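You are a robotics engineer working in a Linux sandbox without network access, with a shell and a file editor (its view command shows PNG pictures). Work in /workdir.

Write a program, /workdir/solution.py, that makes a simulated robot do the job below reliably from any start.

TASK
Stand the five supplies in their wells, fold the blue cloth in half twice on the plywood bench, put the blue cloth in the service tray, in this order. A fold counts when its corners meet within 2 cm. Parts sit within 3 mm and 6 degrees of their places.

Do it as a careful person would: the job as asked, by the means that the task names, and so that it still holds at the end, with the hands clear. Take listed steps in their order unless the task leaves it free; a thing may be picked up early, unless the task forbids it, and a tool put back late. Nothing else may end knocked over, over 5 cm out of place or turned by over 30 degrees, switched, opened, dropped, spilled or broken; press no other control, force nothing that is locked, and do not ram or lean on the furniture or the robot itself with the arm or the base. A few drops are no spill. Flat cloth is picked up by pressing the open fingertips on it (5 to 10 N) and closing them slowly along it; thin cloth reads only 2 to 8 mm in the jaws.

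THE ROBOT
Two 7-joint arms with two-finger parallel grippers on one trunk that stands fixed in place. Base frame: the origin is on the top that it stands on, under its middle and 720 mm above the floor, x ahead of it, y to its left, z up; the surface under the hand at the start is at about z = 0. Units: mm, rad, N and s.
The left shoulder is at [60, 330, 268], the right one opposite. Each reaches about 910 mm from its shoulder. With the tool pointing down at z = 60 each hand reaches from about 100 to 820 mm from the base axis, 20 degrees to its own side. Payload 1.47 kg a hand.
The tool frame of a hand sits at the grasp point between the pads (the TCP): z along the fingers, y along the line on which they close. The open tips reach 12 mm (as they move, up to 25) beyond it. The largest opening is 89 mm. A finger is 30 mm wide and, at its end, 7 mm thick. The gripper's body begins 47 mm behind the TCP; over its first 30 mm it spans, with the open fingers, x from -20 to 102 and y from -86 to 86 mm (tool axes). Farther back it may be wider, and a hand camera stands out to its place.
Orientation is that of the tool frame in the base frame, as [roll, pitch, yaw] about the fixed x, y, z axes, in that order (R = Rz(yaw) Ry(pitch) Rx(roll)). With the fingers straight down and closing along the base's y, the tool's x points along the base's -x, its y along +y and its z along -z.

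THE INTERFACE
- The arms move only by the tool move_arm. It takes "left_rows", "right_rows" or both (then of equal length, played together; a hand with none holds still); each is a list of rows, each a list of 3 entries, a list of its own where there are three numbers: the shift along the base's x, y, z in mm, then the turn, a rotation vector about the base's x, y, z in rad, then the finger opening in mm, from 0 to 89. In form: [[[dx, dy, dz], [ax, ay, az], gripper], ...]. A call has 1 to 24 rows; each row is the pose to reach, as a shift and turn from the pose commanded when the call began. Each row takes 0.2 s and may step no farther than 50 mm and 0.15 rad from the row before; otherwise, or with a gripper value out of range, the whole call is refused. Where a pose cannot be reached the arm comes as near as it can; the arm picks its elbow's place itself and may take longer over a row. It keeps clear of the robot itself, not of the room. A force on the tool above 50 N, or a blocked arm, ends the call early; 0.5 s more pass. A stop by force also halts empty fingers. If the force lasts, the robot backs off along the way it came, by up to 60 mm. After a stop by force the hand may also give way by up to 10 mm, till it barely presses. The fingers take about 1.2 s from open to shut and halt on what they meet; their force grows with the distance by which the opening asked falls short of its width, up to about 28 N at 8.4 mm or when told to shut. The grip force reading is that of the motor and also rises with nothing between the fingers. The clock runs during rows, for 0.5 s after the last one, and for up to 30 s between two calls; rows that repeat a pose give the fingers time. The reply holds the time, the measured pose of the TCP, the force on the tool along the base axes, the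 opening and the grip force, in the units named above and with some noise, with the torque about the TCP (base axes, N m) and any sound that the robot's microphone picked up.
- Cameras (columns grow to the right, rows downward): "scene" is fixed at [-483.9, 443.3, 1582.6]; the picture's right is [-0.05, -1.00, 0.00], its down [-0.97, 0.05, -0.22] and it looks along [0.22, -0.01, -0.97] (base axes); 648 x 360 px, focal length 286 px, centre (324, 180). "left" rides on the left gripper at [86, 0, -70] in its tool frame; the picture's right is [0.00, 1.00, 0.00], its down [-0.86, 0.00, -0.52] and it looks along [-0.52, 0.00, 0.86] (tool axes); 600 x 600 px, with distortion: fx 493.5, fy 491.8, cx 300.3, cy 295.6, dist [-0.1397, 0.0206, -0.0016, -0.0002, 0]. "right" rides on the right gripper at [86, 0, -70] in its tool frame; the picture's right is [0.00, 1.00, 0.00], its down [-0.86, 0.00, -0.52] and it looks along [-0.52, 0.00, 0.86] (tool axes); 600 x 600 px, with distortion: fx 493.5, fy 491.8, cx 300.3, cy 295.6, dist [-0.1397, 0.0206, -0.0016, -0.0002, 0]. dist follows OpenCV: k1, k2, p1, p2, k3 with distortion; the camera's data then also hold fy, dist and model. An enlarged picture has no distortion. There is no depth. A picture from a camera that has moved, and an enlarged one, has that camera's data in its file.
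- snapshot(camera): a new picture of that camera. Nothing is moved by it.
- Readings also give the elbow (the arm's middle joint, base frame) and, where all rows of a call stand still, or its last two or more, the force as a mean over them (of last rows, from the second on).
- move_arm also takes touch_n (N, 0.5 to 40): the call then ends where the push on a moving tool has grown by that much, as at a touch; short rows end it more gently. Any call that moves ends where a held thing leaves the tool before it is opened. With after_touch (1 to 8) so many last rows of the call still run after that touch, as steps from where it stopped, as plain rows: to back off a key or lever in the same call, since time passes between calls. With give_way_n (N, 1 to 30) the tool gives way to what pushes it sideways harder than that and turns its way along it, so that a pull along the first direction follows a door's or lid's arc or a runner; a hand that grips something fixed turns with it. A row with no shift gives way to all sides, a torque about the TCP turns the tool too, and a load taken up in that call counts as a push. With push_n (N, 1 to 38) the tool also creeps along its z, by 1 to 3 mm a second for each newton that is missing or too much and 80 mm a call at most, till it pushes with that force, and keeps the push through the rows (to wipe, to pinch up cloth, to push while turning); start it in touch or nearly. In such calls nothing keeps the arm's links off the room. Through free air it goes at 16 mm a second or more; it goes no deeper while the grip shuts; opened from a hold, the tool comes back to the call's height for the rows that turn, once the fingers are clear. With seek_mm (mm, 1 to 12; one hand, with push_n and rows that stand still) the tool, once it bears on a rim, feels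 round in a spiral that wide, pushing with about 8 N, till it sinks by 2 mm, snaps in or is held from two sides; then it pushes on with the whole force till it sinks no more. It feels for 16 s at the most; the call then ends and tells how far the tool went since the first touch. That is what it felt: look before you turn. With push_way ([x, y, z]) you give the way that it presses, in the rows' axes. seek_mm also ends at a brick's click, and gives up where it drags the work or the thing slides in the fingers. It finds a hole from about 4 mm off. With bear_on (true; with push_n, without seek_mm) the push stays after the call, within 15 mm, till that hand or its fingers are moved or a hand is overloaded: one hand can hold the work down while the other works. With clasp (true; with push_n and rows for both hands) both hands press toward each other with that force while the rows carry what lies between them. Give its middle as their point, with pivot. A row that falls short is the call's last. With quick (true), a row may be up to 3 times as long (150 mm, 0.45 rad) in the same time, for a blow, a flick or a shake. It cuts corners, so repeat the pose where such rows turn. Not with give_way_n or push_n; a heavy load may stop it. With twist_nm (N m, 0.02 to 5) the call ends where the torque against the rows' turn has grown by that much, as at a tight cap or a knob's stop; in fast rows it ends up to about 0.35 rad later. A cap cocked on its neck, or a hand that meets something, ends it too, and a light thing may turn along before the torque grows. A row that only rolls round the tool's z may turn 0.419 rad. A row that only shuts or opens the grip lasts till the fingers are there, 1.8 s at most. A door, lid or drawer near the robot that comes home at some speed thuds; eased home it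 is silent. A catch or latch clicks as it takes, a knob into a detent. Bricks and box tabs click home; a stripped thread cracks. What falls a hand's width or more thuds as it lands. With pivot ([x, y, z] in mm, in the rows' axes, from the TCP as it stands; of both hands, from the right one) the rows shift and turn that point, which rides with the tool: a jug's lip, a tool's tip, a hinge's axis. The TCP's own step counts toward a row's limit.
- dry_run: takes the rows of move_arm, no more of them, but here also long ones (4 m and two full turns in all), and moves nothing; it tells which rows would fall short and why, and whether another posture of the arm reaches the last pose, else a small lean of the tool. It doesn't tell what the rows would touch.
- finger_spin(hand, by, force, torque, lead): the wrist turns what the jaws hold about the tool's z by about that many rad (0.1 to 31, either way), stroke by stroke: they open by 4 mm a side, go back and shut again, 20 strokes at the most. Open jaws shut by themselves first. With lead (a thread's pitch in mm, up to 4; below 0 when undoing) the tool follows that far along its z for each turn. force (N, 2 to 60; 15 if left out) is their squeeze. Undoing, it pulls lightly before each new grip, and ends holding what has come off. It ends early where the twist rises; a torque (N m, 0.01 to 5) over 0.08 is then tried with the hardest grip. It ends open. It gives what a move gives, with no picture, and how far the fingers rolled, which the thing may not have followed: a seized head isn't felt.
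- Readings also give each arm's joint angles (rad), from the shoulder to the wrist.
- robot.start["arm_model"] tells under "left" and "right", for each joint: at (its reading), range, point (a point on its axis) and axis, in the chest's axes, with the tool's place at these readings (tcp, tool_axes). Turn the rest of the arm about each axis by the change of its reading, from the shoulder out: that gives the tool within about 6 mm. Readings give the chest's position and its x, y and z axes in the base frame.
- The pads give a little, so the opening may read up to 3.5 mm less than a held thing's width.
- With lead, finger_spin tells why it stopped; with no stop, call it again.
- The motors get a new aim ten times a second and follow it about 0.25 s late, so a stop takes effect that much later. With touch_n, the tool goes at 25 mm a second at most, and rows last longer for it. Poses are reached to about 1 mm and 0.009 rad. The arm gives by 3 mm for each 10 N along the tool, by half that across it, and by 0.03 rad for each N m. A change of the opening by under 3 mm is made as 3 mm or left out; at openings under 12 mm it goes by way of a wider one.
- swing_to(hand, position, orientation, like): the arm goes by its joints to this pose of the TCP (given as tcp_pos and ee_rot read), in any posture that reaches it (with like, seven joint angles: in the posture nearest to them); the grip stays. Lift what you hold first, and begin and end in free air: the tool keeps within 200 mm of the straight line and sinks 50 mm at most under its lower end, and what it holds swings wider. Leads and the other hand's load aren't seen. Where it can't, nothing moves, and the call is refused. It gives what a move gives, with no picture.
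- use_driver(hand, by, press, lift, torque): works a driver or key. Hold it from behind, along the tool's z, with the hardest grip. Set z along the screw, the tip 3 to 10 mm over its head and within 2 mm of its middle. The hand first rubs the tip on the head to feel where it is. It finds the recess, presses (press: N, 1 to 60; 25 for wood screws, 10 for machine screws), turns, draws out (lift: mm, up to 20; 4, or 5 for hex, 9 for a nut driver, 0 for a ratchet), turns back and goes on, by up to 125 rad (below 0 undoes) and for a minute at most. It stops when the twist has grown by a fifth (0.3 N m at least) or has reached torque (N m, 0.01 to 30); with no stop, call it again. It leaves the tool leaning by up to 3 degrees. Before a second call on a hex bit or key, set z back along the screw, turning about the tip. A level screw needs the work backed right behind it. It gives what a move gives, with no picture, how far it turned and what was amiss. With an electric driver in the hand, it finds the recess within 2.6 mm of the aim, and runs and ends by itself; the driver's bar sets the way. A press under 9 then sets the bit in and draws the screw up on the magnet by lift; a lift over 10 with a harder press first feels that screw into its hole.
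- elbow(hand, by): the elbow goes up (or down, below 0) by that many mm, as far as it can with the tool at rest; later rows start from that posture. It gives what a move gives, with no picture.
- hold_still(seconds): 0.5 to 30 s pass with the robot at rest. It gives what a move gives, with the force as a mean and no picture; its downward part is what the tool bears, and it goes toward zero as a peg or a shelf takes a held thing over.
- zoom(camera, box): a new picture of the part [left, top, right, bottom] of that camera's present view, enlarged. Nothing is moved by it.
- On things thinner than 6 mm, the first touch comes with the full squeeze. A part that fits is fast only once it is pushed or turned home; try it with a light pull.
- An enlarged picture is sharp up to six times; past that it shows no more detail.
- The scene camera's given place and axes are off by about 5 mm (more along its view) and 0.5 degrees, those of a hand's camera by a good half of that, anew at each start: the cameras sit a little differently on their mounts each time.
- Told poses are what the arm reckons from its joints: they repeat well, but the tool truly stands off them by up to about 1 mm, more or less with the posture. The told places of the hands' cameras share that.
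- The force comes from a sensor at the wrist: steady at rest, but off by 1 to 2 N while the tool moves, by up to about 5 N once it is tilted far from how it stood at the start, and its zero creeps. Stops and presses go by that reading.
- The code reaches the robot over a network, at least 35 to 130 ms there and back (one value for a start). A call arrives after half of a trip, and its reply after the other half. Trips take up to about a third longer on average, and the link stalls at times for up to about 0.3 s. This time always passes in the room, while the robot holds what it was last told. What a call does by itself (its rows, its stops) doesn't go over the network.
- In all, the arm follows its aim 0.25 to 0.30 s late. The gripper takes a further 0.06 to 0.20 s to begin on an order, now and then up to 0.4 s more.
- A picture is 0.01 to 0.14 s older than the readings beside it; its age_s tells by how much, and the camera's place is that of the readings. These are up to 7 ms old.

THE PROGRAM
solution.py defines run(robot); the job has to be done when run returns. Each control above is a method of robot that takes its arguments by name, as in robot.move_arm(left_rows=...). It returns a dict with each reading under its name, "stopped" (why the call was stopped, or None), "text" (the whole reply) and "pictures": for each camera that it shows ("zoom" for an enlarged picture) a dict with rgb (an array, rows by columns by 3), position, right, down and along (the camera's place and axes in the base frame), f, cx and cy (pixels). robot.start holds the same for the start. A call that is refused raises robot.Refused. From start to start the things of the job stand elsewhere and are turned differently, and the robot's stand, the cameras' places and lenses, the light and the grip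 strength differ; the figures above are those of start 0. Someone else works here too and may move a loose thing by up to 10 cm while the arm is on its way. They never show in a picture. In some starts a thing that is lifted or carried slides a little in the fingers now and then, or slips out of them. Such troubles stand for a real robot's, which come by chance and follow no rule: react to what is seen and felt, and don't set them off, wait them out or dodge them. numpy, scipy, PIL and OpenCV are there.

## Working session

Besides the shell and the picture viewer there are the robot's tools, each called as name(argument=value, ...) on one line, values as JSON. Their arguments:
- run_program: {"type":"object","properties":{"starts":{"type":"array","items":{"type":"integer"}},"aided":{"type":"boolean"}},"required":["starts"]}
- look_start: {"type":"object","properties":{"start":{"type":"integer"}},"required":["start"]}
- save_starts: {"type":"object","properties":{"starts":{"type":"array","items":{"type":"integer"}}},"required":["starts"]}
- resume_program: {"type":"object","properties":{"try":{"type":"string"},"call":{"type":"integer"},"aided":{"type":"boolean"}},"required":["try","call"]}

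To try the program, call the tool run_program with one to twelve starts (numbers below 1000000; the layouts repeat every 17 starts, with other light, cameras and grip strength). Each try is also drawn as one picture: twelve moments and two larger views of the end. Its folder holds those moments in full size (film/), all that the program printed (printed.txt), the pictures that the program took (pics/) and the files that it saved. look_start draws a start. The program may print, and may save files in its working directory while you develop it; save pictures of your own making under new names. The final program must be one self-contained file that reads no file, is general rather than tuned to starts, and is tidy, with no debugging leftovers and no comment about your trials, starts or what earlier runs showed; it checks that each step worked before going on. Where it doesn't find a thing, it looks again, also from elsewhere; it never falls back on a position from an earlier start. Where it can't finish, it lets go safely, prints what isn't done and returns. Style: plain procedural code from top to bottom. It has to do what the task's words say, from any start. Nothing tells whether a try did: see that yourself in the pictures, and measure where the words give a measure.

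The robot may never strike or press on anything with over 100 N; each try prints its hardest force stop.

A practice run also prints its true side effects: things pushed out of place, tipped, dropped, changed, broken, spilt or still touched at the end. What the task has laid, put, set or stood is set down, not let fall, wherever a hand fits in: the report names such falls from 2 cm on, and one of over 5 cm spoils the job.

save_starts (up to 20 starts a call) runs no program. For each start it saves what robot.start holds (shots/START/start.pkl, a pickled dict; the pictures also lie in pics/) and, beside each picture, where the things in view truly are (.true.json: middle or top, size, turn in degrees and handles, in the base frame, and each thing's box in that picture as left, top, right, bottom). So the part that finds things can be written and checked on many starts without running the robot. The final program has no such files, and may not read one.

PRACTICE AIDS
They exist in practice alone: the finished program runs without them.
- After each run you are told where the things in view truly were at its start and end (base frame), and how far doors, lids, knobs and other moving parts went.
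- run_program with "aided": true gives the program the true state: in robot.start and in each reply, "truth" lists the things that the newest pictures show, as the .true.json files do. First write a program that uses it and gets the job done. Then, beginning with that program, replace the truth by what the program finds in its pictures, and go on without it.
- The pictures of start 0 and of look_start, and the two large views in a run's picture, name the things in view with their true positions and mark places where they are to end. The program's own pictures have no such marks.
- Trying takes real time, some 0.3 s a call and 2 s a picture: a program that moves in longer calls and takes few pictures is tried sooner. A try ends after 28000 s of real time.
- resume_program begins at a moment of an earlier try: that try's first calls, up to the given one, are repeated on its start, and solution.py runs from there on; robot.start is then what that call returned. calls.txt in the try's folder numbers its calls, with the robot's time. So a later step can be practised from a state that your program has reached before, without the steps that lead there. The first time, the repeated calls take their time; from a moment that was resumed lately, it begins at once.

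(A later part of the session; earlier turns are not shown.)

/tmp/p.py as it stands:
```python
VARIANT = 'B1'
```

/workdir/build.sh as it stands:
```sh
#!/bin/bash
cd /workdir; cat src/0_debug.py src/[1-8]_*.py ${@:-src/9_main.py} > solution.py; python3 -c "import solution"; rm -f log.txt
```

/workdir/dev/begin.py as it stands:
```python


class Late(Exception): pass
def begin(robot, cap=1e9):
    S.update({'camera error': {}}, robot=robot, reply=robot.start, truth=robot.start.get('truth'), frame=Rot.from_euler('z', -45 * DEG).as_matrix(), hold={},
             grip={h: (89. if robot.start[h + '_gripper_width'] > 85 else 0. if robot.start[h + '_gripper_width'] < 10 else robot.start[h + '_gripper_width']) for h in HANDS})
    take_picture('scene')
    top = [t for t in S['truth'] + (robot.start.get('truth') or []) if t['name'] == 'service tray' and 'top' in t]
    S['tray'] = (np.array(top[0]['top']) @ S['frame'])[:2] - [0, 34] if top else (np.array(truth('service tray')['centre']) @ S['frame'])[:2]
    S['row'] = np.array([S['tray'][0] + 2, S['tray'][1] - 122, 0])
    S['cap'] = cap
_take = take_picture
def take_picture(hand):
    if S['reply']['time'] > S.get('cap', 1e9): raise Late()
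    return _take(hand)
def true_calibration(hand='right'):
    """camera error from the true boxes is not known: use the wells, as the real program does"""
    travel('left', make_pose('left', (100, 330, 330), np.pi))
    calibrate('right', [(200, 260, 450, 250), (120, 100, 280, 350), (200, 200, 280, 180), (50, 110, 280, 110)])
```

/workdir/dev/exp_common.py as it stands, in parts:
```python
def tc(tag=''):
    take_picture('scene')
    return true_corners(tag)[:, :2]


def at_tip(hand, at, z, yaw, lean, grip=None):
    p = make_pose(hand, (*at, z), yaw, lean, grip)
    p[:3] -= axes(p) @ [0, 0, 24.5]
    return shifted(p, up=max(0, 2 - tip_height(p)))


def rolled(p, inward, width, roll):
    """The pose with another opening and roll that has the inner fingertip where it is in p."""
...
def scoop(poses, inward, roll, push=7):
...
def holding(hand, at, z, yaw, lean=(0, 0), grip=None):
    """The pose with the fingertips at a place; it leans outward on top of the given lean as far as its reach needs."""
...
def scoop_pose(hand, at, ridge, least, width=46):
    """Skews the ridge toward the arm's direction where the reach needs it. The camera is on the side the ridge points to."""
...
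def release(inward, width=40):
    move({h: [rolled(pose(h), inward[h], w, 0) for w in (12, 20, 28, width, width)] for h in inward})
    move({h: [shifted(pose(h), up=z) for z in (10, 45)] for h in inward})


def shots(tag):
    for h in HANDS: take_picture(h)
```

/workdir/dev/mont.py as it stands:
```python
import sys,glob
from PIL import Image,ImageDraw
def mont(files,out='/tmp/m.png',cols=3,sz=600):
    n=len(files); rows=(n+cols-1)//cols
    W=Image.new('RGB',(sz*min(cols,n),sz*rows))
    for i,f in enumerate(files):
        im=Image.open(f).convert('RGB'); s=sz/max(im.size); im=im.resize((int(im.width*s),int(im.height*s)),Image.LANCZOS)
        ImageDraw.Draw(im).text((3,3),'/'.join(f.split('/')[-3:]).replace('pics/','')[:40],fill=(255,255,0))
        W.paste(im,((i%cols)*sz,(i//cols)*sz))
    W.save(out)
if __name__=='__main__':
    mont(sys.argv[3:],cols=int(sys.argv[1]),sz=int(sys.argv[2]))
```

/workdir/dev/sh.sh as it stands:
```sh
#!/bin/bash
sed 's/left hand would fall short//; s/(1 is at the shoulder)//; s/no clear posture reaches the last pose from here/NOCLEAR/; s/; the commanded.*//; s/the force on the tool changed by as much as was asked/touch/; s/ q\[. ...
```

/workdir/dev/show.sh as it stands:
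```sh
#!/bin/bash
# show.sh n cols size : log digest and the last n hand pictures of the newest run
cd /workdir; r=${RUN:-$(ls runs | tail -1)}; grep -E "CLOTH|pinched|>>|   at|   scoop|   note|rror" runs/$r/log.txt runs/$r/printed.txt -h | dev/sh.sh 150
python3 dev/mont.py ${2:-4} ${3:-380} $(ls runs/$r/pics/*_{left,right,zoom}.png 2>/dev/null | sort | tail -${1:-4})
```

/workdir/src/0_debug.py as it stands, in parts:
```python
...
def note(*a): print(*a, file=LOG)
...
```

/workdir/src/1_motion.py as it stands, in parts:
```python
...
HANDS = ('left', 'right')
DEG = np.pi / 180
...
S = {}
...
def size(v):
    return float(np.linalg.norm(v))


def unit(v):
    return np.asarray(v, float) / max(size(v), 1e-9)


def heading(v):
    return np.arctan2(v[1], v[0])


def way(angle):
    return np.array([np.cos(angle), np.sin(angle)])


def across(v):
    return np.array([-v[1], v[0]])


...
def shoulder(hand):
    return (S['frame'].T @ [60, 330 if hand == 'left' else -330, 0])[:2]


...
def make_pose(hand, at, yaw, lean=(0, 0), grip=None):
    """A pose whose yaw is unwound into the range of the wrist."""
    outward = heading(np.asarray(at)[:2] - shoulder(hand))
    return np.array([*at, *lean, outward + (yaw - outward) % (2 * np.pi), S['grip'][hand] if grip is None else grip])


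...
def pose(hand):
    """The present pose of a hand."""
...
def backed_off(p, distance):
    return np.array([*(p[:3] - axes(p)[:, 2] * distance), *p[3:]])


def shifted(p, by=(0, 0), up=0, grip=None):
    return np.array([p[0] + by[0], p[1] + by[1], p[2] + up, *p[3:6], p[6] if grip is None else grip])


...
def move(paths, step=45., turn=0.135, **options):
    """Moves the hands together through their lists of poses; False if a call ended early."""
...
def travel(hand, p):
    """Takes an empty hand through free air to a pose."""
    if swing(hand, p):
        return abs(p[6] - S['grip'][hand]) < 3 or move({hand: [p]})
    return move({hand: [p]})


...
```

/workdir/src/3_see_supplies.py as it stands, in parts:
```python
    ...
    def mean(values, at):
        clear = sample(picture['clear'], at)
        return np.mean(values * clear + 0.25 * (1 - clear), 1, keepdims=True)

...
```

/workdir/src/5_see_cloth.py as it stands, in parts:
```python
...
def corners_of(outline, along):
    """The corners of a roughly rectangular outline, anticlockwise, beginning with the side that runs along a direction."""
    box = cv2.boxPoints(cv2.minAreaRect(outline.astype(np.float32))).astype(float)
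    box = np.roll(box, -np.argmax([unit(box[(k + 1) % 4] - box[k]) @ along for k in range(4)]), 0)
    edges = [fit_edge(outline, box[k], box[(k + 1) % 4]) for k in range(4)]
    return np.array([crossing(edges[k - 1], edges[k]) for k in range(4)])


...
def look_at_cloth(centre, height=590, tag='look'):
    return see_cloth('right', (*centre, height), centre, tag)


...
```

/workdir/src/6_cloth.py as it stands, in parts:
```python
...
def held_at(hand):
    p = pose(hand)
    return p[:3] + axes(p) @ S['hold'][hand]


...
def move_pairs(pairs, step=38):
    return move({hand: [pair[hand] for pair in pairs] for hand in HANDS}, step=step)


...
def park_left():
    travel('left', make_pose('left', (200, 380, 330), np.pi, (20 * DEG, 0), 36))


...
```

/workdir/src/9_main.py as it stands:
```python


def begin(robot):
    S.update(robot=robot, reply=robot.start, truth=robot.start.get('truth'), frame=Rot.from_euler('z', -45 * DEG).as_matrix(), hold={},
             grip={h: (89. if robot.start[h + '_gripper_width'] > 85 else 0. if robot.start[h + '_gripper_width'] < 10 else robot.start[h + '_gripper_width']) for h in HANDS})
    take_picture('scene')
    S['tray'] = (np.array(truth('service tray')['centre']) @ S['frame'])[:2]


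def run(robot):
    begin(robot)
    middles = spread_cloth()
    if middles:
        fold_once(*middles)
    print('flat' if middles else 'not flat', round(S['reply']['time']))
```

View /tmp/m.png

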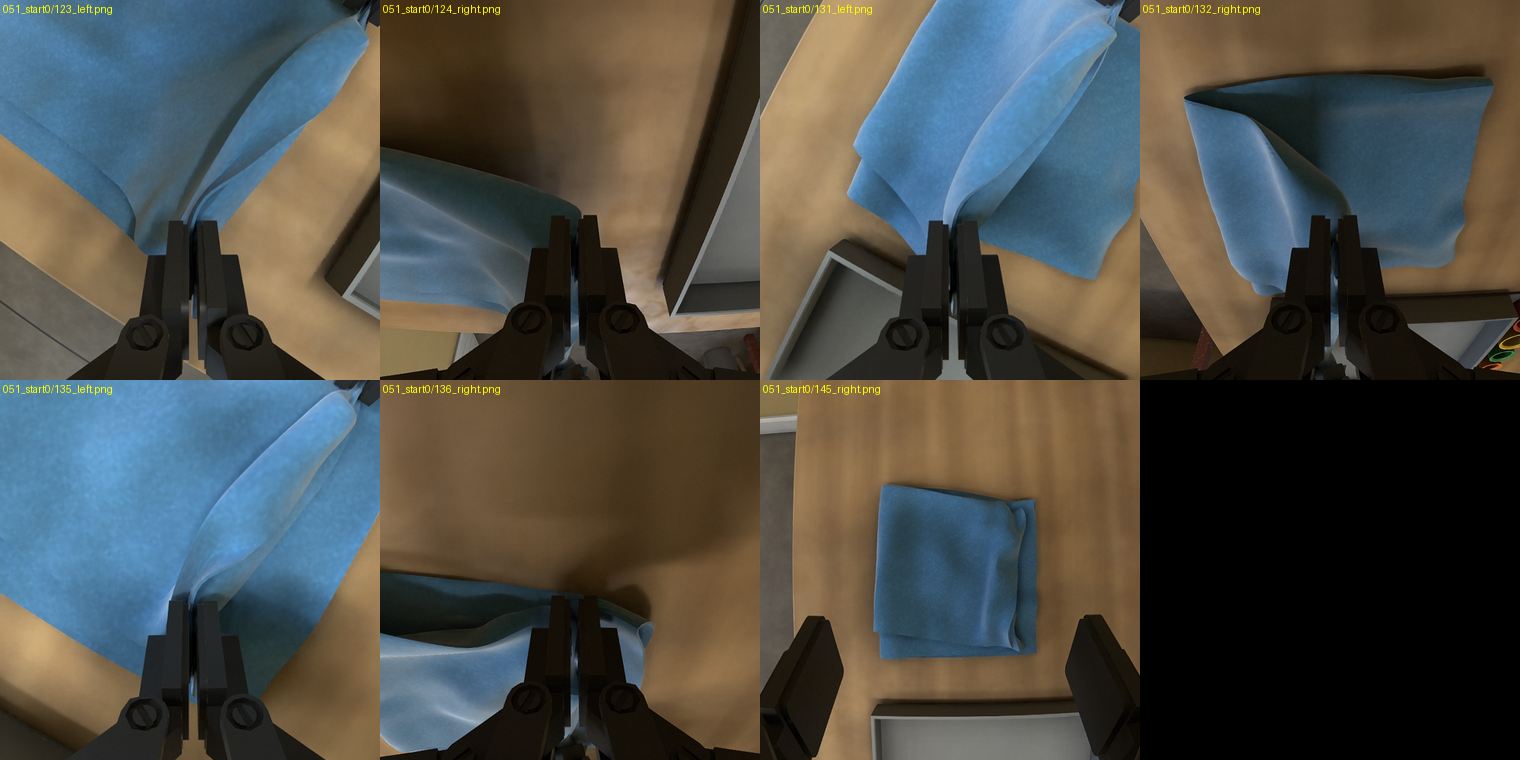

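```bash
cd /workdir; echo "VARIANT = 'edge'" > /tmp/p.py; ./build.sh dev/begin.py dev/exp_common.py /tmp/p.py dev/exp_e7.py
```

```text
(no output)
```

resume_program(try="042_start0", call=83, aided=true)

```text
start 0: the program ran to its end; ended at 221 s after 34 calls; force stops 0; side effects: none; picture: runs/052_start0/film.png
truly, at the start (base frame, mm): contact spray can middle [162.0, -55.0, 62.0], turned 104.0 degrees; flux bottle middle [249.0, 13.0, 47.0], turned -58.0 degrees; solder tube middle [131.0, 18.0, 47.0], turned -116.0 degrees; paste jar middle [175.0, 136.0, 36.0], turned -151.0 degrees; blue cloth middle [616.0, -557.0, 20.0], its own corners [[680.0, -662.0, 4.0], [686.0, -559.0, 2.0], [576.0, -476.0, 1.0], [577.0, -641.0, 5.0]], 24% lying open; plywood bench top [134.0, -219.0, 0.0], turned 135.0 degrees; service tray top [370.0, -153.0, 4.0], turned 135.0 degrees; service tray middle [346.0, -177.0, 15.0], turned 135.0 degrees; supplies mat middle [203.0, 25.0, 6.0], turned 136.0 degrees
truly, at the end (base frame, mm): contact spray can middle [162.0, -55.0, 62.0], turned 104.0 degrees; flux bottle middle [249.0, 13.0, 47.0], turned -58.0 degrees; solder tube middle [131.0, 18.0, 47.0], turned -116.0 degrees; blue cloth middle [574.0, -234.0, 5.0], its own corners [[578.0, -117.0, 7.0], [570.0, -137.0, 10.0], [544.0, -143.0, 35.0], [580.0, -118.0, 1.0]], 27% lying open; plywood bench top [134.0, -219.0, 0.0], turned 135.0 degrees; service tray top [369.0, -151.0, 4.0], turned 136.0 degrees; service tray middle [345.0, -175.0, 15.0], turned 136.0 degrees; supplies mat middle [203.0, 25.0, 6.0], turned 136.0 degrees
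```

```bash
cd /workdir; dev/show.sh 1 | grep -v -E "   at|scoop"; echo "VARIANT = 'drag'" > /tmp/p.py; ./build.sh dev/begin.py dev/exp_common.py /tmp/p.py dev/exp_e7.py
```

```text
   CLOTH start 169 [[858, 296, 12], [543, 298, 9], [529, 304, 2], [864, 298, 2]] [315, 17, 335, 12, 330, 321] 0.51 16.0
   pinched {'left': 3.0, 'right': 1.9}
   CLOTH lifted 192 [[851, 299, 12], [568, 291, 78], [547, 305, 65], [856, 301, 3]] [291, 28, 314, 10, 308, 298] 0.44 78.0
   CLOTH up 197 [[472, 389, 42], [539, 406, 362], [520, 385, 351], [490, 374, 37]] [327, 30, 316, 24, 313, 330] 0.07 362.0
   CLOTH dragged 202 [[489, 317, 9], [540, 72, 126], [521, 52, 117], [492, 318, 1]] [276, 29, 292, 9, 288, 280] 0.4 126.0
   CLOTH  202 [[489, 317, 9], [540, 72, 126], [521, 52, 117], [492, 318, 1]] [276, 29, 292, 9, 288, 280] 0.4 126.0
   CLOTH over 205 [[489, 317, 9], [541, 214, 115], [519, 194, 113], [492, 318, 1]] [156, 30, 170, 9, 164, 162] 0.29 115.0
   CLOTH placed 208 [[491, 323, 5], [508, 290, 25], [489, 272, 27], [494, 324, 1]] [42, 26, 59, 5, 56, 44] 0.26 27.0
   CLOTH square 221 [[491, 326, 7], [500, 306, 10], [486, 284, 35], [494, 327, 1]] [22, 37, 55, 6, 51, 23] 0.27 35.0
```

resume_program(try="042_start0", call=83, aided=true)

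```text
start 0: the program ran to its end; ended at 219 s after 32 calls; force stops 0; side effects: none; picture: runs/053_start0/film.png
truly, at the start (base frame, mm): contact spray can middle [162.0, -55.0, 62.0], turned 104.0 degrees; flux bottle middle [249.0, 13.0, 47.0], turned -58.0 degrees; solder tube middle [131.0, 18.0, 47.0], turned -116.0 degrees; paste jar middle [175.0, 136.0, 36.0], turned -151.0 degrees; blue cloth middle [616.0, -557.0, 20.0], its own corners [[680.0, -662.0, 4.0], [686.0, -559.0, 2.0], [576.0, -476.0, 1.0], [577.0, -641.0, 5.0]], 24% lying open; plywood bench top [134.0, -219.0, 0.0], turned 135.0 degrees; service tray top [370.0, -153.0, 4.0], turned 135.0 degrees; service tray middle [346.0, -177.0, 15.0], turned 135.0 degrees; supplies mat middle [203.0, 25.0, 6.0], turned 136.0 degrees
truly, at the end (base frame, mm): contact spray can middle [162.0, -55.0, 62.0], turned 104.0 degrees; flux bottle middle [249.0, 13.0, 47.0], turned -58.0 degrees; solder tube middle [131.0, 18.0, 47.0], turned -116.0 degrees; paste jar middle [175.0, 136.0, 36.0], turned -151.0 degrees; blue cloth middle [560.0, -318.0, 7.0], its own corners [[570.0, -207.0, 5.0], [550.0, -234.0, 25.0], [534.0, -239.0, 27.0], [571.0, -203.0, 2.0]], 25% lying open; plywood bench top [134.0, -219.0, 0.0], turned 135.0 degrees; service tray top [370.0, -153.0, 4.0], turned 135.0 degrees; service tray middle [346.0, -177.0, 15.0], turned 135.0 degrees; supplies mat middle [203.0, 25.0, 6.0], turned 136.0 degrees
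```

```bash
cd /workdir; dev/show.sh 1 | grep -v -E "   at|scoop"; python3 dev/mont.py 5 310 $(for r in $(ls runs | tail -2); do ls runs/$r/pics/*_{left,right}.png | sort | tail -5; done)
```

```text
   CLOTH start 169 [[858, 296, 12], [543, 298, 9], [529, 304, 2], [864, 298, 2]] [315, 17, 335, 12, 330, 321] 0.51 16.0
   pinched {'left': 2.7, 'right': 2.7}
   CLOTH lifted 192 [[849, 296, 12], [564, 302, 69], [549, 313, 60], [855, 299, 3]] [291, 20, 312, 11, 305, 299] 0.44 72.0
   CLOTH dragged 198 [[564, 229, 15], [527, -13, 129], [515, -24, 118], [564, 235, 3]] [271, 19, 287, 13, 278, 281] 0.37 131.0
   CLOTH  198 [[564, 229, 15], [527, -13, 129], [515, -24, 119], [564, 235, 3]] [271, 19, 288, 13, 278, 281] 0.37 131.0
   CLOTH over 201 [[564, 229, 15], [528, 120, 109], [515, 109, 104], [564, 235, 3]] [148, 18, 169, 13, 158, 160] 0.28 112.0
   CLOTH placed 203 [[556, 228, 6], [568, 197, 20], [555, 185, 18], [554, 231, 3]] [36, 18, 49, 5, 45, 41] 0.24 31.0
   CLOTH square 219 [[549, 257, 5], [554, 223, 25], [547, 209, 27], [547, 260, 2]] [39, 17, 57, 5, 53, 44] 0.25 31.0
```

View /tmp/m.png

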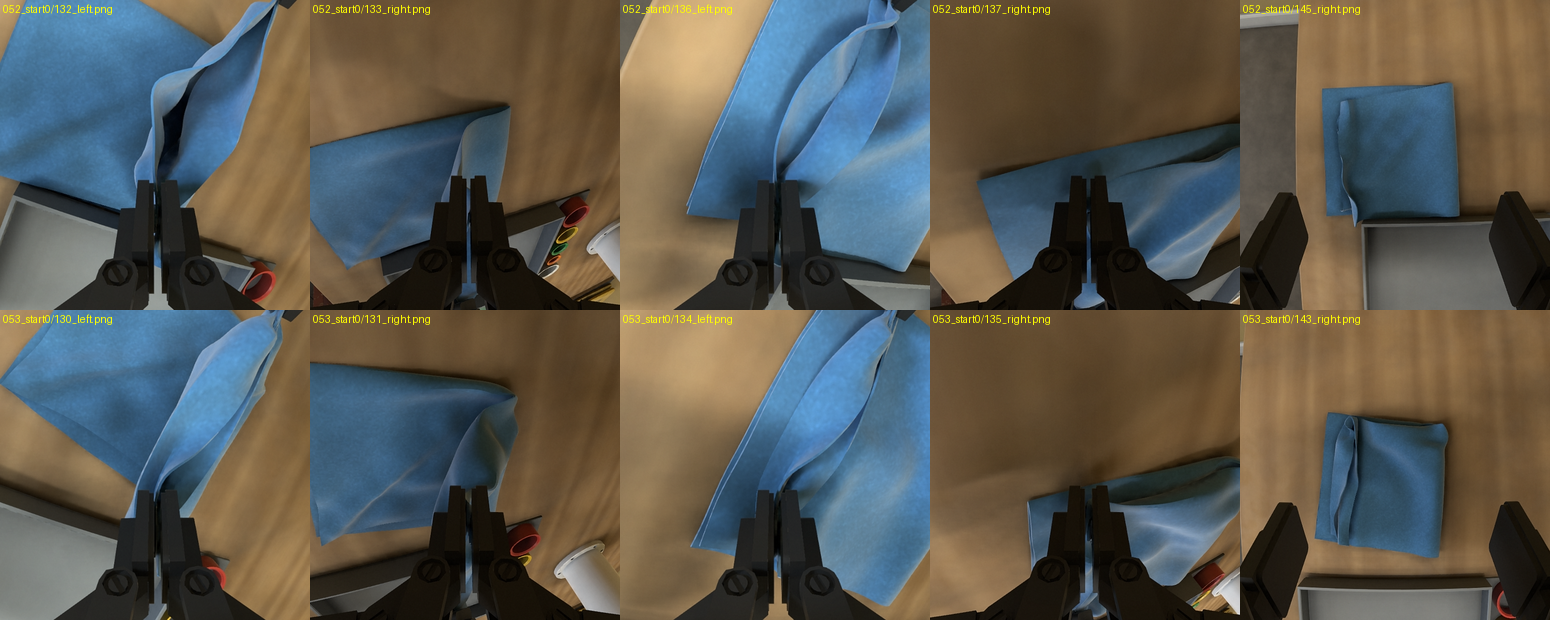

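```bash
cd /workdir; cat >> dev/exp_common.py <<'EOF'


def take_edge(a, b, depth=38, least=(20, 0), roll=2):
    """Scoops up both ends of an edge; a is the left hand's corner, and the cloth lies to the right of the way from a to b."""
    along = unit(b - a); inward = -across(along)
    poses = {'left': scoop_pose('left', a + along * 12 + inward * (depth - 23), along, least[0]),
             'right': scoop_pose('right', b - along * 14 + inward * (depth - 23), along, least[1])}
    for h in HANDS[::-1]: travel(h, shifted(poses[h], up=110))
    scoop(poses, {h: -across(way(poses[h][5] + np.pi)) for h in HANDS}, roll)
    basis = np.array([along, inward])
    S['grips'] = {h: dict(at=basis @ (held_at(h)[:2] - a), yaw=poses[h][5] - heading(along), lean=basis @ poses[h][3:5]) for h in HANDS}
    note('   note grips', S['grips'])


def edge_poses(corner, z, angle=0.):
    """The poses that have the held edge's left corner at a place and the edge along an angle."""
    basis = np.array([way(angle), -across(way(angle))])
    return {h: holding(h, corner + g['at'] @ basis, z, angle + g['yaw'], g['lean'] @ basis * (h == 'left')) for h, g in S['grips'].items()}


def press(hand, at, yaw, force=6):
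    travel(hand, at_tip(hand, at, 60, yaw, (0, 0), 14))
    move({hand: [at_tip(hand, at, 12, yaw, (0, 0), 14)]})
    move({hand: [shifted(pose(hand), 0.03 * k * U) for k in range(8)]}, push_n=force)
    move({hand: [shifted(pose(hand), up=60)]})
EOF
cat > dev/exp_e8.py <<'EOF'


def run(robot):
    begin(robot)
    edge = S['edge'] = S['tray'][1] + 248
    park_left()
    C = tc('start')
    p = scoop_pose('right', C[3] - V * 82 - U * 15, V, 0)
    travel('right', shifted(p, up=110))
    scoop({'right': p}, {'right': across(way(p[5] + np.pi))}, 2)
    start, u, turn = held_at('right')[:2], S['tray'][0] + 235, -90 * DEG
    move({'right': [holding('right', np.array(at), z, p[5] + turn * s) for at, z, s in
                    ((start - U * 10, 80, 0), (start - U * 100, 230, 0.2), ((u + 40, edge - 60), 345, 0.7), ((u, edge + 40), 345, 1))]})
    tc('up'); take_picture('right')
    move({'right': [holding('right', np.array([u, edge + v]), z, p[5] + turn) for v, z in ((40, 50), (-250, 40), (-340, 20), (-350, 6))]}, step=40)
    tc('placed'); take_picture('right')
    release({'right': V})
    outline = look_at_cloth(np.array([u, edge - 190]), 450, 'turned')
    C = tc('turned')
    corners = corners_of(outline, -U); note('   note corners', corners)
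    front = np.argsort(-C[:, 1])[:2]; back = np.argsort(C[:, 1])[:2]
    a, b = corners[1], C[front[np.argmax(C[front, 1])]]
    take_edge(a, b)
    move_pairs([edge_poses(a - V * 10, 60)]); tc('lifted'); shots('lifted')
    u = S['tray'][0] + 150
    place = lambda v: np.array([u, edge + v])
    move_pairs([edge_poses(a - V * 70, 220), edge_poses(place(-60), 345), edge_poses(place(75), 345)])
    tc('up')
    move_pairs([edge_poses(place(v), z) for v, z in ((75, 55), (-150, 55), (-245, 110))], 40)
    tc('dragged')
    move_pairs([edge_poses(place(v), z) for v, z in ((-200, 110), (-110, 90))], 30)
    C = tc('over'); shots('over')
    goal = C[back].mean(0) - (b - a) @ unit(b - a) * U + V * 5
    move_pairs([edge_poses(goal - V * back, z) for back, z in ((40, 55), (8, 24), (0, 8))], 25)
    tc('placed')
    release({h: -V for h in HANDS})
    move({'left': [backed_off(shifted(pose('left'), up=40), 70)]})
    park_left()
    look_at_cloth(goal + [85, -85], 330, 'square')
EOF
./build.sh dev/begin.py dev/exp_common.py dev/exp_e8.py
```

```text
(no output)
```

resume_program(try="042_start0", call=83, aided=true)

```text
start 0: the program ran to its end; ended at 242 s after 51 calls; force stops 0; side effects: none; picture: runs/054_start0/film.png
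truly, at the start (base frame, mm): contact spray can middle [162.0, -55.0, 62.0], turned 104.0 degrees; flux bottle middle [249.0, 13.0, 47.0], turned -58.0 degrees; solder tube middle [131.0, 18.0, 47.0], turned -116.0 degrees; paste jar middle [175.0, 136.0, 36.0], turned -151.0 degrees; blue cloth middle [616.0, -557.0, 20.0], its own corners [[680.0, -662.0, 4.0], [686.0, -559.0, 2.0], [576.0, -476.0, 1.0], [577.0, -641.0, 5.0]], 24% lying open; plywood bench top [134.0, -219.0, 0.0], turned 135.0 degrees; service tray top [370.0, -153.0, 4.0], turned 135.0 degrees; service tray middle [346.0, -177.0, 15.0], turned 135.0 degrees; supplies mat middle [203.0, 25.0, 6.0], turned 136.0 degrees
truly, at the end (base frame, mm): contact spray can middle [162.0, -55.0, 62.0], turned 104.0 degrees; flux bottle middle [249.0, 13.0, 47.0], turned -58.0 degrees; solder tube middle [131.0, 18.0, 47.0], turned -116.0 degrees; blue cloth middle [581.0, -282.0, 5.0], its own corners [[505.0, -478.0, 5.0], [665.0, -189.0, 14.0], [724.0, -168.0, -28.0], [549.0, -214.0, 1.0]], 37% lying open; plywood bench top [134.0, -219.0, 0.0], turned 135.0 degrees; service tray top [371.0, -153.0, 4.0], turned 135.0 degrees; service tray middle [347.0, -177.0, 15.0], turned 135.0 degrees; supplies mat middle [203.0, 25.0, 6.0], turned 136.0 degrees
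```

```bash
cd /workdir; dev/show.sh 8 4 380
```

```text
   CLOTH start 170 [[858, 296, 12], [543, 298, 9], [529, 304, 2], [864, 298, 2]] [315, 17, 335, 12, 330, 321] 0.51 16.0
   scoop right [849.1 216.4] skew 0 lean 2
   at down right 46.7 inner [826.6 218.8   2.5] outer 0.9 F [-1.2 -2.2  6.9] T [-0.04, 0.04, -0.02]
   at shut right 9.9 inner [826.6 219.1   2.9] outer 2.6 F [ 1.3 -0.6  6.8] T [-0.04, 0.04, 0.02]
   pinched {'right': 9.9}
   CLOTH up 187 [[646, 346, 331], [609, 457, 30], [560, 359, 1], [565, 363, 116]] [323, 113, 115, 230, 341, 135] 0.11 360.0
   CLOTH placed 192 [[692, 8, 11], [605, 325, 16], [624, 395, -18], [540, 229, 1]] [329, 80, 187, 269, 394, 117] 0.37 21.0
   CLOTH turned 198 [[692, 6, 5], [606, 325, 15], [624, 394, -18], [540, 228, 1]] [330, 79, 187, 269, 394, 118] 0.37 18.0
   CLOTH turned 198 [[692, 6, 5], [606, 325, 15], [624, 394, -18], [540, 228, 1]] [330, 79, 187, 269, 394, 118] 0.37 18.0
   note corners [[657.2 383.1]
   scoop left [508.4 357.8] skew 0 lean 20
   scoop right [613.2 376.6] skew 0 lean 0
   at down left 45.6 inner [513.9 339.7  22.2] outer 21.1 F [-23.2  -2.7   0.9] T [0.35, -2.45, 0.0]
   at down right 46.4 inner [626.8 353.2   2.8] outer 1.7 F [23.6  0.7  8.4] T [-0.57, 2.62, 0.09]
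   at shut left 0.0 inner [512.7 342.3  23.3] outer 23.3 F [-20.7  -1.1   0. ] T [0.11, -2.1, 0.04]
   at shut right 1.1 inner [626.  358.    2.8] outer 2.8 F [21.4  0.4  9.1] T [-0.08, 2.5, 0.2]
   pinched {'left': 0.0, 'right': 0.8}
   note grips {'left': {'at': ([ 0.2, 32.2]), 'yaw': (3.141592653589793), 'lean': ([ 0.3, -0. ])}, 'right': {'at': ([127.2,  36.3]), 'yaw': (3.1415926
    >> stopped in row 2 (right hand): the held thing left the tool
   CLOTH lifted 216 [[694, 20, 5], [604, 337, 14], [631, 393, -28], [540, 237, 1]] [330, 75, 183, 267, 380, 119] 0.37 18.0
   CLOTH up 220 [[694, 20, 5], [604, 337, 14], [631, 393, -28], [540, 237, 1]] [330, 75, 183, 267, 380, 119] 0.37 18.0
   CLOTH dragged 224 [[694, 20, 5], [604, 337, 14], [631, 393, -28], [540, 237, 1]] [330, 75, 183, 267, 380, 119] 0.37 18.0
   CLOTH over 226 [[694, 20, 5], [604, 337, 14], [631, 393, -28], [540, 237, 1]] [330, 75, 183, 267, 380, 119] 0.37 18.0
   CLOTH placed 229 [[694, 20, 5], [604, 337, 14], [631, 393, -28], [540, 237, 1]] [330, 75, 183, 267, 380, 119] 0.37 18.0
    >> stopped in row 2 (left hand): the held thing left the tool
   CLOTH square 242 [[695, 19, 5], [604, 337, 14], [631, 393, -28], [540, 237, 1]] [330, 75, 183, 268, 381, 119] 0.37 17.0
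```

View /tmp/m.png

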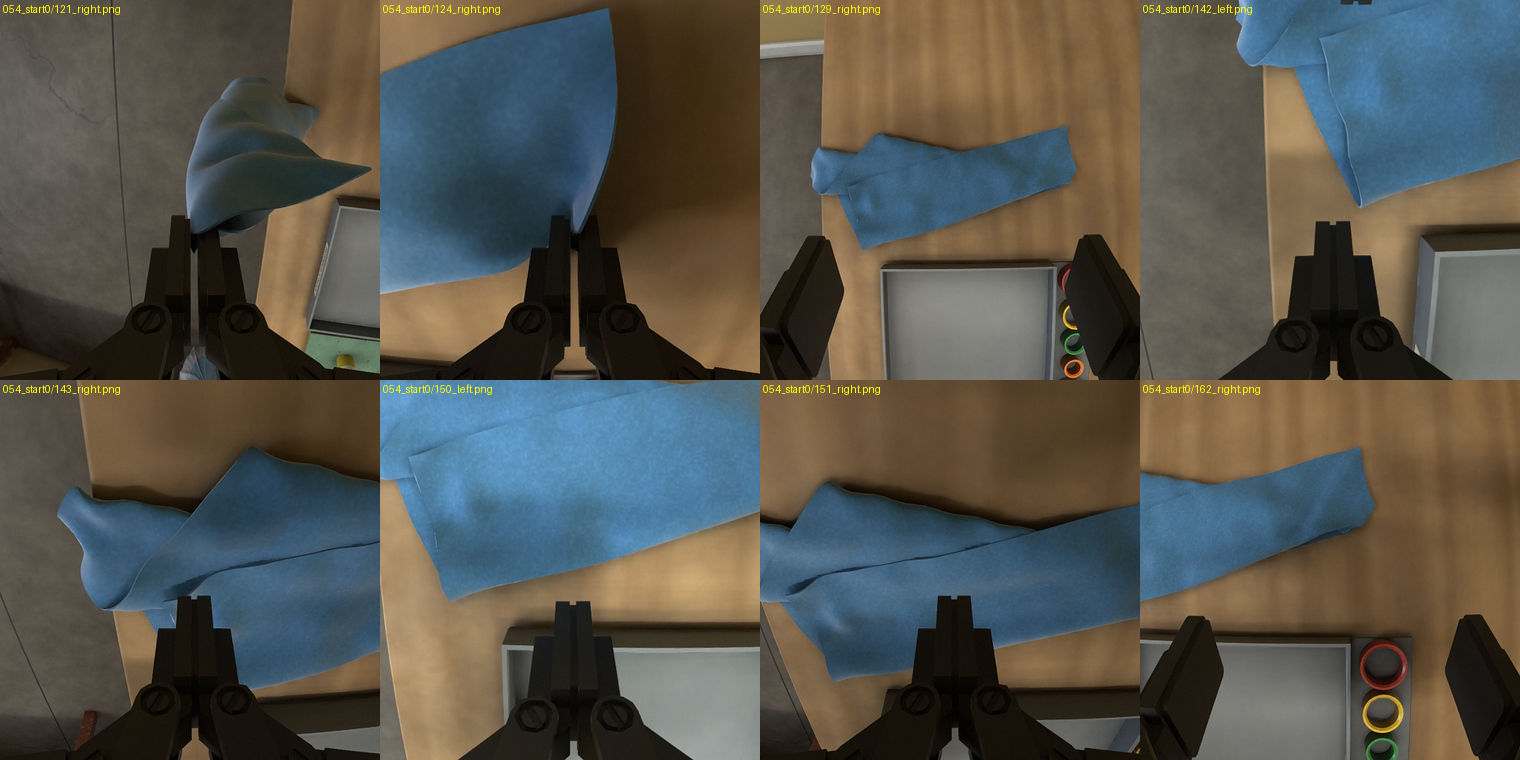

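```bash
cd /workdir; cat > dev/exp_e9.py <<'EOF'


def run(robot):
    begin(robot)
    edge = S['edge'] = S['tray'][1] + 248
    C = tc('start')
    front = sorted(np.argsort(-C[:, 1])[:2], key=lambda i: C[i, 0]); back = sorted(np.argsort(C[:, 1])[:2], key=lambda i: C[i, 0])
    a, b = C[front]
    take_edge(a, b, DEPTH, (8, 0), 1.5)
    move_pairs([edge_poses(a - V * 10, 60)]); tc('lifted'); shots('lifted')
    u = S['tray'][0] + 160
    place = lambda v: np.array([u, edge + v])
    move_pairs([edge_poses(a - V * 70, 220), edge_poses(place(-60), 345), edge_poses(place(70), 345)])
    tc('up')
    move_pairs([edge_poses(place(v), z) for v, z in ((70, 55), (-180, 55), (-270, 110))], 40)
    tc('dragged')
    move_pairs([edge_poses(place(v), z) for v, z in ((-220, 110), (-130, 90))], 30)
    C = tc('over'); shots('over')
    along = unit(C[back[1]] - C[back[0]])
    goal = C[back].mean(0) - along * size(b - a) / 2 + across(along) * 5
    move_pairs([edge_poses(goal - across(along) * back, z, heading(along)) for back, z in ((40, 55), (8, 24), (0, 6))], 25)
    tc('placed')
    release({h: -V for h in HANDS})
    move({'left': [backed_off(shifted(pose('left'), up=40), 70)]})
    park_left()
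    look_at_cloth(goal + [168, -85], 400, 'strip')
EOF
echo "DEPTH = 38" > /tmp/p.py; ./build.sh dev/begin.py dev/exp_common.py /tmp/p.py dev/exp_e9.py
```

```text
(no output)
```

resume_program(try="038_start0", call=60, aided=true)

```text
start 0: the program ran to its end; ended at 181 s after 32 calls; force stops 0; side effects: none; picture: runs/055_start0/film.png
truly, at the start (base frame, mm): contact spray can middle [162.0, -55.0, 62.0], turned 104.0 degrees; flux bottle middle [249.0, 13.0, 47.0], turned -58.0 degrees; solder tube middle [131.0, 18.0, 47.0], turned -116.0 degrees; paste jar middle [175.0, 136.0, 36.0], turned -151.0 degrees; blue cloth middle [616.0, -557.0, 20.0], its own corners [[680.0, -662.0, 4.0], [686.0, -559.0, 2.0], [576.0, -476.0, 1.0], [577.0, -641.0, 5.0]], 24% lying open; plywood bench top [134.0, -219.0, 0.0], turned 135.0 degrees; service tray top [370.0, -153.0, 4.0], turned 135.0 degrees; service tray middle [346.0, -177.0, 15.0], turned 135.0 degrees; supplies mat middle [203.0, 25.0, 6.0], turned 136.0 degrees
truly, at the end (base frame, mm): contact spray can middle [162.0, -55.0, 62.0], turned 104.0 degrees; flux bottle middle [249.0, 13.0, 47.0], turned -58.0 degrees; solder tube middle [131.0, 18.0, 47.0], turned -116.0 degrees; blue cloth middle [642.0, -347.0, 3.0], its own corners [[810.0, -405.0, 3.0], [572.0, -200.0, 21.0], [574.0, -176.0, 1.0], [821.0, -400.0, 1.0]], 51% lying open; plywood bench top [134.0, -219.0, 0.0], turned 135.0 degrees; service tray top [370.0, -153.0, 4.0], turned 135.0 degrees; supplies mat middle [203.0, 25.0, 6.0], turned 136.0 degrees; service tray middle [346.0, -177.0, 15.0], turned 135.0 degrees
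```

```bash
cd /workdir; dev/show.sh 5 5 310
```

```text
   CLOTH start 130 [[890, 332, 3], [553, 334, 2], [564, 8, 1], [880, 7, 6]] [337, 326, 316, 325, 460, 462] 0.95 13.0
   scoop left [564.9 318.7] skew 0 lean 18
   scoop right [875.5 317.4] skew 0 lean 36
   at down left 46.4 inner [582.6 295.2   5.7] outer 4.7 F [-1.8 -0.2  7.2] T [-0.16, 0.1, -0.03]
   at down right 46.7 inner [895.8 295.8  10.3] outer 9.3 F [-1.9 -0.8  7. ] T [-0.08, 0.08, 0.03]
   at shut left 6.1 inner [584.  296.7   5.9] outer 5.8 F [-0.3  1.4  7.4] T [-0.01, 0.04, -0.02]
   at shut right 2.7 inner [897.5 297.8  10.2] outer 10.2 F [-1.3 -1.3  8.2] T [0.05, 0.08, 0.06]
   pinched {'left': 1.9, 'right': 1.9}
   note grips {'left': {'at': ([16. , 36.3]), 'yaw': (3.1415926535897936), 'lean': ([0.3, 0. ])}, 'right': {'at': ([331.7,  35.8]), 'yaw': (3.14159265
   CLOTH lifted 152 [[882, 293, 51], [561, 288, 64], [560, 16, 1], [885, 11, 5]] [321, 280, 325, 285, 428, 430] 0.85 69.0
   CLOTH up 157 [[862, 409, 338], [537, 402, 346], [541, 432, 49], [863, 421, 45]] [325, 299, 323, 293, 433, 444] 0.12 352.0
   CLOTH dragged 162 [[859, 67, 103], [538, 63, 113], [531, 282, 1], [863, 291, 1]] [321, 246, 332, 246, 405, 413] 0.7 121.0
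   CLOTH over 165 [[860, 204, 82], [538, 200, 94], [530, 281, 1], [863, 291, 1]] [322, 124, 332, 119, 348, 350] 0.5 101.0
   CLOTH placed 167 [[862, 265, 2], [539, 250, 11], [531, 279, 3], [864, 297, 2]] [324, 31, 334, 32, 331, 329] 0.51 17.0
   CLOTH strip 181 [[859, 286, 3], [546, 263, 21], [530, 281, 1], [863, 298, 1]] [315, 31, 333, 12, 329, 320] 0.51 21.0
```

View /tmp/m.png

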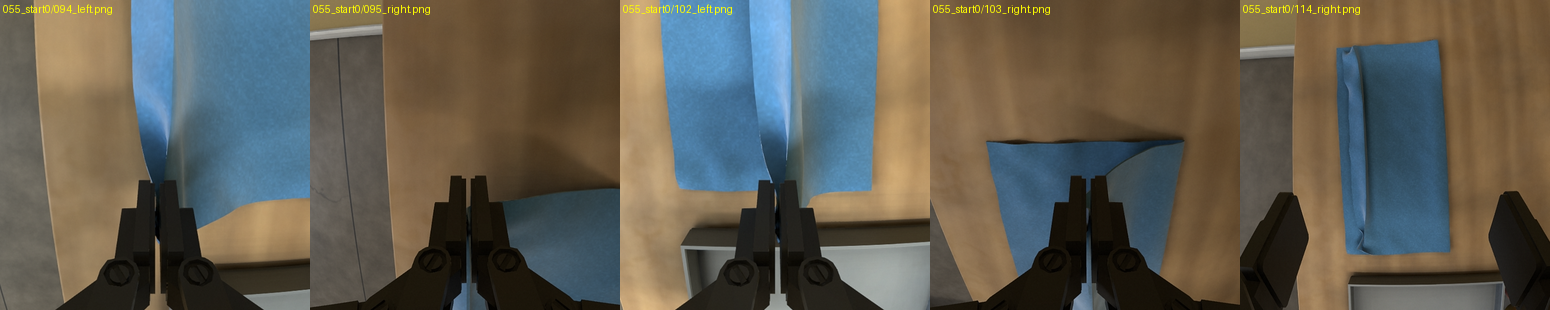

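```bash
cd /workdir; tail -4 runs/055_start0/calls.txt; cat > dev/exp_e10.py <<'EOF'


def smooth(hand, at, out, force, width=36):
    p = scoop_pose(hand, at, -across(out), 0, 8)
    travel(hand, shifted(p, up=80)); hand == 'right' and take_picture(hand)
    move({hand: [shifted(p, up=30), shifted(p, up=8)]}, step=20)
    move({hand: [shifted(pose(hand), 0.03 * k * U) for k in range(8)]}, push_n=force); tc('pressed')
    move({hand: [rolled(pose(hand), -out, w, 0) for w in np.linspace(12, width, 6)]}, push_n=force); tc('spread')
    move({hand: [shifted(pose(hand), up=60)]}); tc('up'); take_picture(hand)


def run(robot):
    begin(robot)
    C = tc('start')
    smooth('right', np.array([548., 281 - 40]), V, 4)
    press('right', np.array([548., 272]), np.pi); tc('pressed'); take_picture('right')
    smooth('right', np.array([700., 290 - 40]), V, 4)
    look_at_cloth(np.array([700, 200]), 400, 'strip')
EOF
./build.sh dev/begin.py dev/exp_common.py dev/exp_e10.py
```

```text
89 176.8 s move_arm
90 179.7 s swing_to
91 181.1 s move_arm
92 181.2 s snapshot
```

resume_program(try="055_start0", call=92, aided=true)

```text
start 0: the program ran to its end; ended at 213 s after 34 calls; force stops 0; side effects: none; picture: runs/056_start0/film.png
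truly, at the start (base frame, mm): contact spray can middle [162.0, -55.0, 62.0], turned 104.0 degrees; flux bottle middle [249.0, 13.0, 47.0], turned -58.0 degrees; solder tube middle [131.0, 18.0, 47.0], turned -116.0 degrees; paste jar middle [175.0, 136.0, 36.0], turned -151.0 degrees; blue cloth middle [616.0, -557.0, 20.0], its own corners [[680.0, -662.0, 4.0], [686.0, -559.0, 2.0], [576.0, -476.0, 1.0], [577.0, -641.0, 5.0]], 24% lying open; plywood bench top [134.0, -219.0, 0.0], turned 135.0 degrees; service tray top [370.0, -153.0, 4.0], turned 135.0 degrees; service tray middle [346.0, -177.0, 15.0], turned 135.0 degrees; supplies mat middle [203.0, 25.0, 6.0], turned 136.0 degrees
truly, at the end (base frame, mm): contact spray can middle [162.0, -55.0, 62.0], turned 104.0 degrees; flux bottle middle [249.0, 13.0, 47.0], turned -58.0 degrees; solder tube middle [131.0, 18.0, 47.0], turned -116.0 degrees; glue tube middle [242.0, 77.0, 42.0], turned 148.0 degrees; paste jar middle [175.0, 136.0, 36.0], turned -151.0 degrees; blue cloth middle [653.0, -333.0, 2.0], its own corners [[817.0, -411.0, 3.0], [603.0, -183.0, 11.0], [599.0, -158.0, 1.0], [825.0, -405.0, 1.0]], 50% lying open; plywood bench top [134.0, -219.0, 0.0], turned 135.0 degrees; service tray top [370.0, -153.0, 4.0], turned 135.0 degrees; supplies mat middle [203.0, 25.0, 6.0], turned 136.0 degrees; service tray middle [346.0, -177.0, 15.0], turned 135.0 degrees
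```

```bash
cd /workdir; dev/show.sh 6 6 260
```

```text
   CLOTH start 181 [[859, 286, 3], [546, 263, 21], [530, 281, 1], [863, 298, 1]] [315, 31, 333, 12, 329, 320] 0.51 21.0
   scoop right [548. 241.] skew 0 lean 0
   CLOTH pressed 189 [[859, 286, 3], [553, 267, 17], [533, 283, 3], [863, 298, 1]] [307, 29, 331, 12, 326, 312] 0.51 19.0
   CLOTH spread 191 [[863, 284, 4], [554, 293, 17], [535, 308, 1], [868, 295, 1]] [310, 29, 333, 12, 330, 314] 0.51 17.0
   CLOTH up 192 [[863, 284, 4], [553, 290, 22], [535, 309, 1], [868, 295, 1]] [311, 33, 333, 12, 329, 315] 0.51 22.0
   CLOTH pressed 200 [[863, 284, 4], [557, 293, 11], [537, 309, 1], [868, 295, 1]] [306, 28, 331, 12, 328, 311] 0.51 16.0
   scoop right [700. 250.] skew 0 lean 0
   CLOTH pressed 207 [[865, 283, 3], [557, 293, 11], [537, 309, 1], [868, 294, 1]] [309, 28, 332, 12, 330, 311] 0.51 18.0
   CLOTH spread 209 [[868, 286, 3], [556, 297, 10], [535, 312, 1], [870, 296, 1]] [313, 27, 335, 10, 334, 314] 0.5 15.0
   CLOTH up 210 [[868, 287, 3], [556, 297, 11], [535, 312, 1], [870, 297, 1]] [313, 27, 335, 10, 334, 314] 0.5 15.0
   CLOTH strip 213 [[868, 287, 3], [556, 297, 11], [535, 312, 1], [870, 297, 1]] [313, 27, 335, 10, 334, 314] 0.5 15.0
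```

View /tmp/m.png

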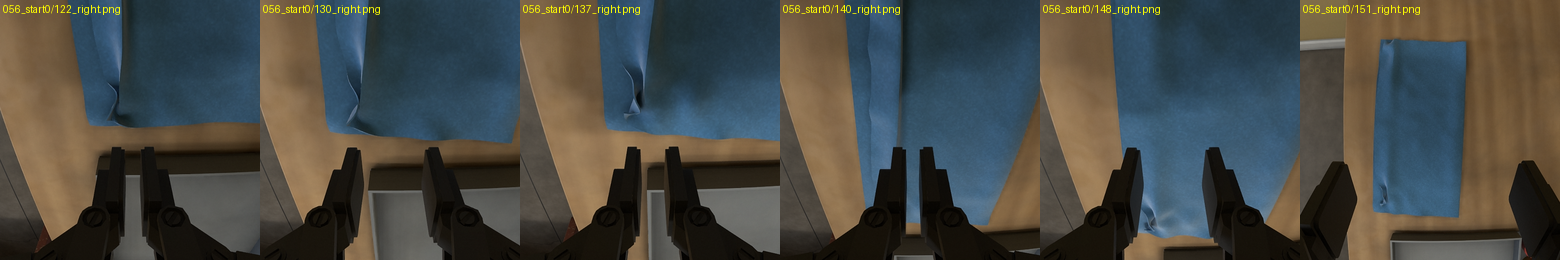

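```bash
cd /workdir; cat > dev/exp_e11.py <<'EOF'


def run(robot):
    begin(robot)
    park_left()
    C = tc('start')
    start, end = np.array([700., 215.]), np.array([610., 150.])
    p = make_pose('right', (*start, 14), 270 * DEG, (0, 0), 89)
    travel('right', shifted(p, up=80))
    move({'right': [shifted(p, up=30), shifted(p, up=6)]}, step=30)
    move({'right': [shifted(pose('right'), 0.03 * k * U) for k in range(7)]}, push_n=FORCE)
    for a, b in ((0, 0.5), (0.5, 1)):
        z = pose('right')[2]
        path = [make_pose('right', (*(start + [-90 * s * s, -65 * s]), z), (270 - 90 * s) * DEG, (0, 0), 89) for s in np.linspace(a, b, 13)[1:]]
        move({'right': path}, push_n=FORCE); tc('turn'); take_picture('right')
    move({'right': [shifted(pose('right'), up=60)]})
    look_at_cloth(end, 450, 'turned')
EOF
echo "FORCE = 4" > /tmp/p.py; ./build.sh dev/begin.py dev/exp_common.py /tmp/p.py dev/exp_e11.py
cat > dev/exp_e12.py <<'EOF'


def run(robot):
    begin(robot)
    park_left()
    C = tc('start'); h = 'right'
    FR, FL, BL, BR = C
    for corner, toward, depth in ((FL, FR, 30), (BL, BR, 38), (BR, FR, 48), (FR, FL, 56)):
        along = unit(toward - corner); inward = across(along) * np.sign(across(along) @ (C.mean(0) - corner))
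        ridge = along * np.sign(along @ (corner - shoulder(h)))
        width = depth + 6
        p = scoop_pose(h, corner + along * 42 + inward * (depth - width / 2), ridge, 10, width)
        travel(h, shifted(p, up=90))
        scoop({h: p}, {h: inward}, 1.5)
        q = pose(h); move({h: [shifted(q, inward * 10, 50)] * 12}); tc('held'); robot.zoom(camera=h, box=[150, 150, 450, 450])
        move({h: [shifted(q, up=z) for z in (15, -6)]}, step=20)
        release({h: inward}, width); tc('released'); robot.zoom(camera=h, box=[150, 150, 450, 450])
EOF
```

```text
(no output)
```

resume_program(try="055_start0", call=92, aided=true)

```text
start 0: the program ran to its end; ended at 199 s after 15 calls; force stops 0; side effects: none; picture: runs/057_start0/film.png
truly, at the start (base frame, mm): contact spray can middle [162.0, -55.0, 62.0], turned 104.0 degrees; flux bottle middle [249.0, 13.0, 47.0], turned -58.0 degrees; solder tube middle [131.0, 18.0, 47.0], turned -116.0 degrees; paste jar middle [175.0, 136.0, 36.0], turned -151.0 degrees; blue cloth middle [616.0, -557.0, 20.0], its own corners [[680.0, -662.0, 4.0], [686.0, -559.0, 2.0], [576.0, -476.0, 1.0], [577.0, -641.0, 5.0]], 24% lying open; plywood bench top [134.0, -219.0, 0.0], turned 135.0 degrees; service tray top [370.0, -153.0, 4.0], turned 135.0 degrees; service tray middle [346.0, -177.0, 15.0], turned 135.0 degrees; supplies mat middle [203.0, 25.0, 6.0], turned 136.0 degrees
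truly, at the end (base frame, mm): contact spray can middle [162.0, -55.0, 62.0], turned 104.0 degrees; flux bottle middle [249.0, 13.0, 47.0], turned -58.0 degrees; solder tube middle [131.0, 18.0, 47.0], turned -116.0 degrees; glue tube middle [242.0, 77.0, 42.0], turned 148.0 degrees; paste jar middle [175.0, 136.0, 36.0], turned -151.0 degrees; blue cloth middle [533.0, -321.0, 3.0], its own corners [[478.0, -490.0, 4.0], [678.0, -248.0, 21.0], [702.0, -248.0, 1.0], [485.0, -500.0, 1.0]], 51% lying open; plywood bench top [134.0, -219.0, 0.0], turned 135.0 degrees; service tray top [370.0, -153.0, 4.0], turned 135.0 degrees; service tray middle [346.0, -177.0, 15.0], turned 135.0 degrees; supplies mat middle [203.0, 25.0, 6.0], turned 136.0 degrees
```

```bash
cd /workdir; dev/show.sh 3; ./build.sh dev/begin.py dev/exp_common.py dev/exp_e12.py
```

```text
   CLOTH start 182 [[859, 286, 3], [546, 263, 21], [530, 281, 1], [863, 298, 1]] [315, 31, 333, 12, 329, 320] 0.51 21.0
   CLOTH turn 192 [[844, 125, 4], [598, 322, 20], [599, 346, 1], [854, 132, 1]] [315, 30, 333, 13, 329, 320] 0.51 20.0
   CLOTH turn 195 [[685, -8, 4], [655, 304, 21], [672, 321, 1], [697, -11, 1]] [314, 31, 333, 12, 329, 318] 0.5 21.0
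   CLOTH turned 198 [[684, -8, 4], [655, 304, 21], [672, 321, 1], [697, -11, 1]] [314, 31, 333, 13, 330, 318] 0.51 21.0
```

resume_program(try="038_start0", call=60, aided=true)

```text
start 0: the program ran to its end; ended at 220 s after 59 calls; force stops 0; side effects: none; picture: runs/058_start0/film.png
truly, at the start (base frame, mm): contact spray can middle [162.0, -55.0, 62.0], turned 104.0 degrees; flux bottle middle [249.0, 13.0, 47.0], turned -58.0 degrees; solder tube middle [131.0, 18.0, 47.0], turned -116.0 degrees; paste jar middle [175.0, 136.0, 36.0], turned -151.0 degrees; blue cloth middle [616.0, -557.0, 20.0], its own corners [[680.0, -662.0, 4.0], [686.0, -559.0, 2.0], [576.0, -476.0, 1.0], [577.0, -641.0, 5.0]], 24% lying open; plywood bench top [134.0, -219.0, 0.0], turned 135.0 degrees; service tray top [370.0, -153.0, 4.0], turned 135.0 degrees; service tray middle [346.0, -177.0, 15.0], turned 135.0 degrees; supplies mat middle [203.0, 25.0, 6.0], turned 136.0 degrees
truly, at the end (base frame, mm): contact spray can middle [162.0, -55.0, 62.0], turned 104.0 degrees; flux bottle middle [249.0, 13.0, 47.0], turned -58.0 degrees; solder tube middle [131.0, 18.0, 47.0], turned -116.0 degrees; glue tube middle [242.0, 77.0, 42.0], turned 148.0 degrees; paste jar middle [175.0, 136.0, 36.0], turned -151.0 degrees; blue cloth middle [626.0, -391.0, 2.0], its own corners [[850.0, -415.0, 1.0], [644.0, -165.0, 1.0], [396.0, -376.0, 1.0], [620.0, -617.0, 1.0]], 94% lying open; plywood bench top [134.0, -219.0, 0.0], turned 135.0 degrees; service tray top [370.0, -153.0, 4.0], turned 135.0 degrees; supplies mat middle [203.0, 25.0, 6.0], turned 136.0 degrees
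```

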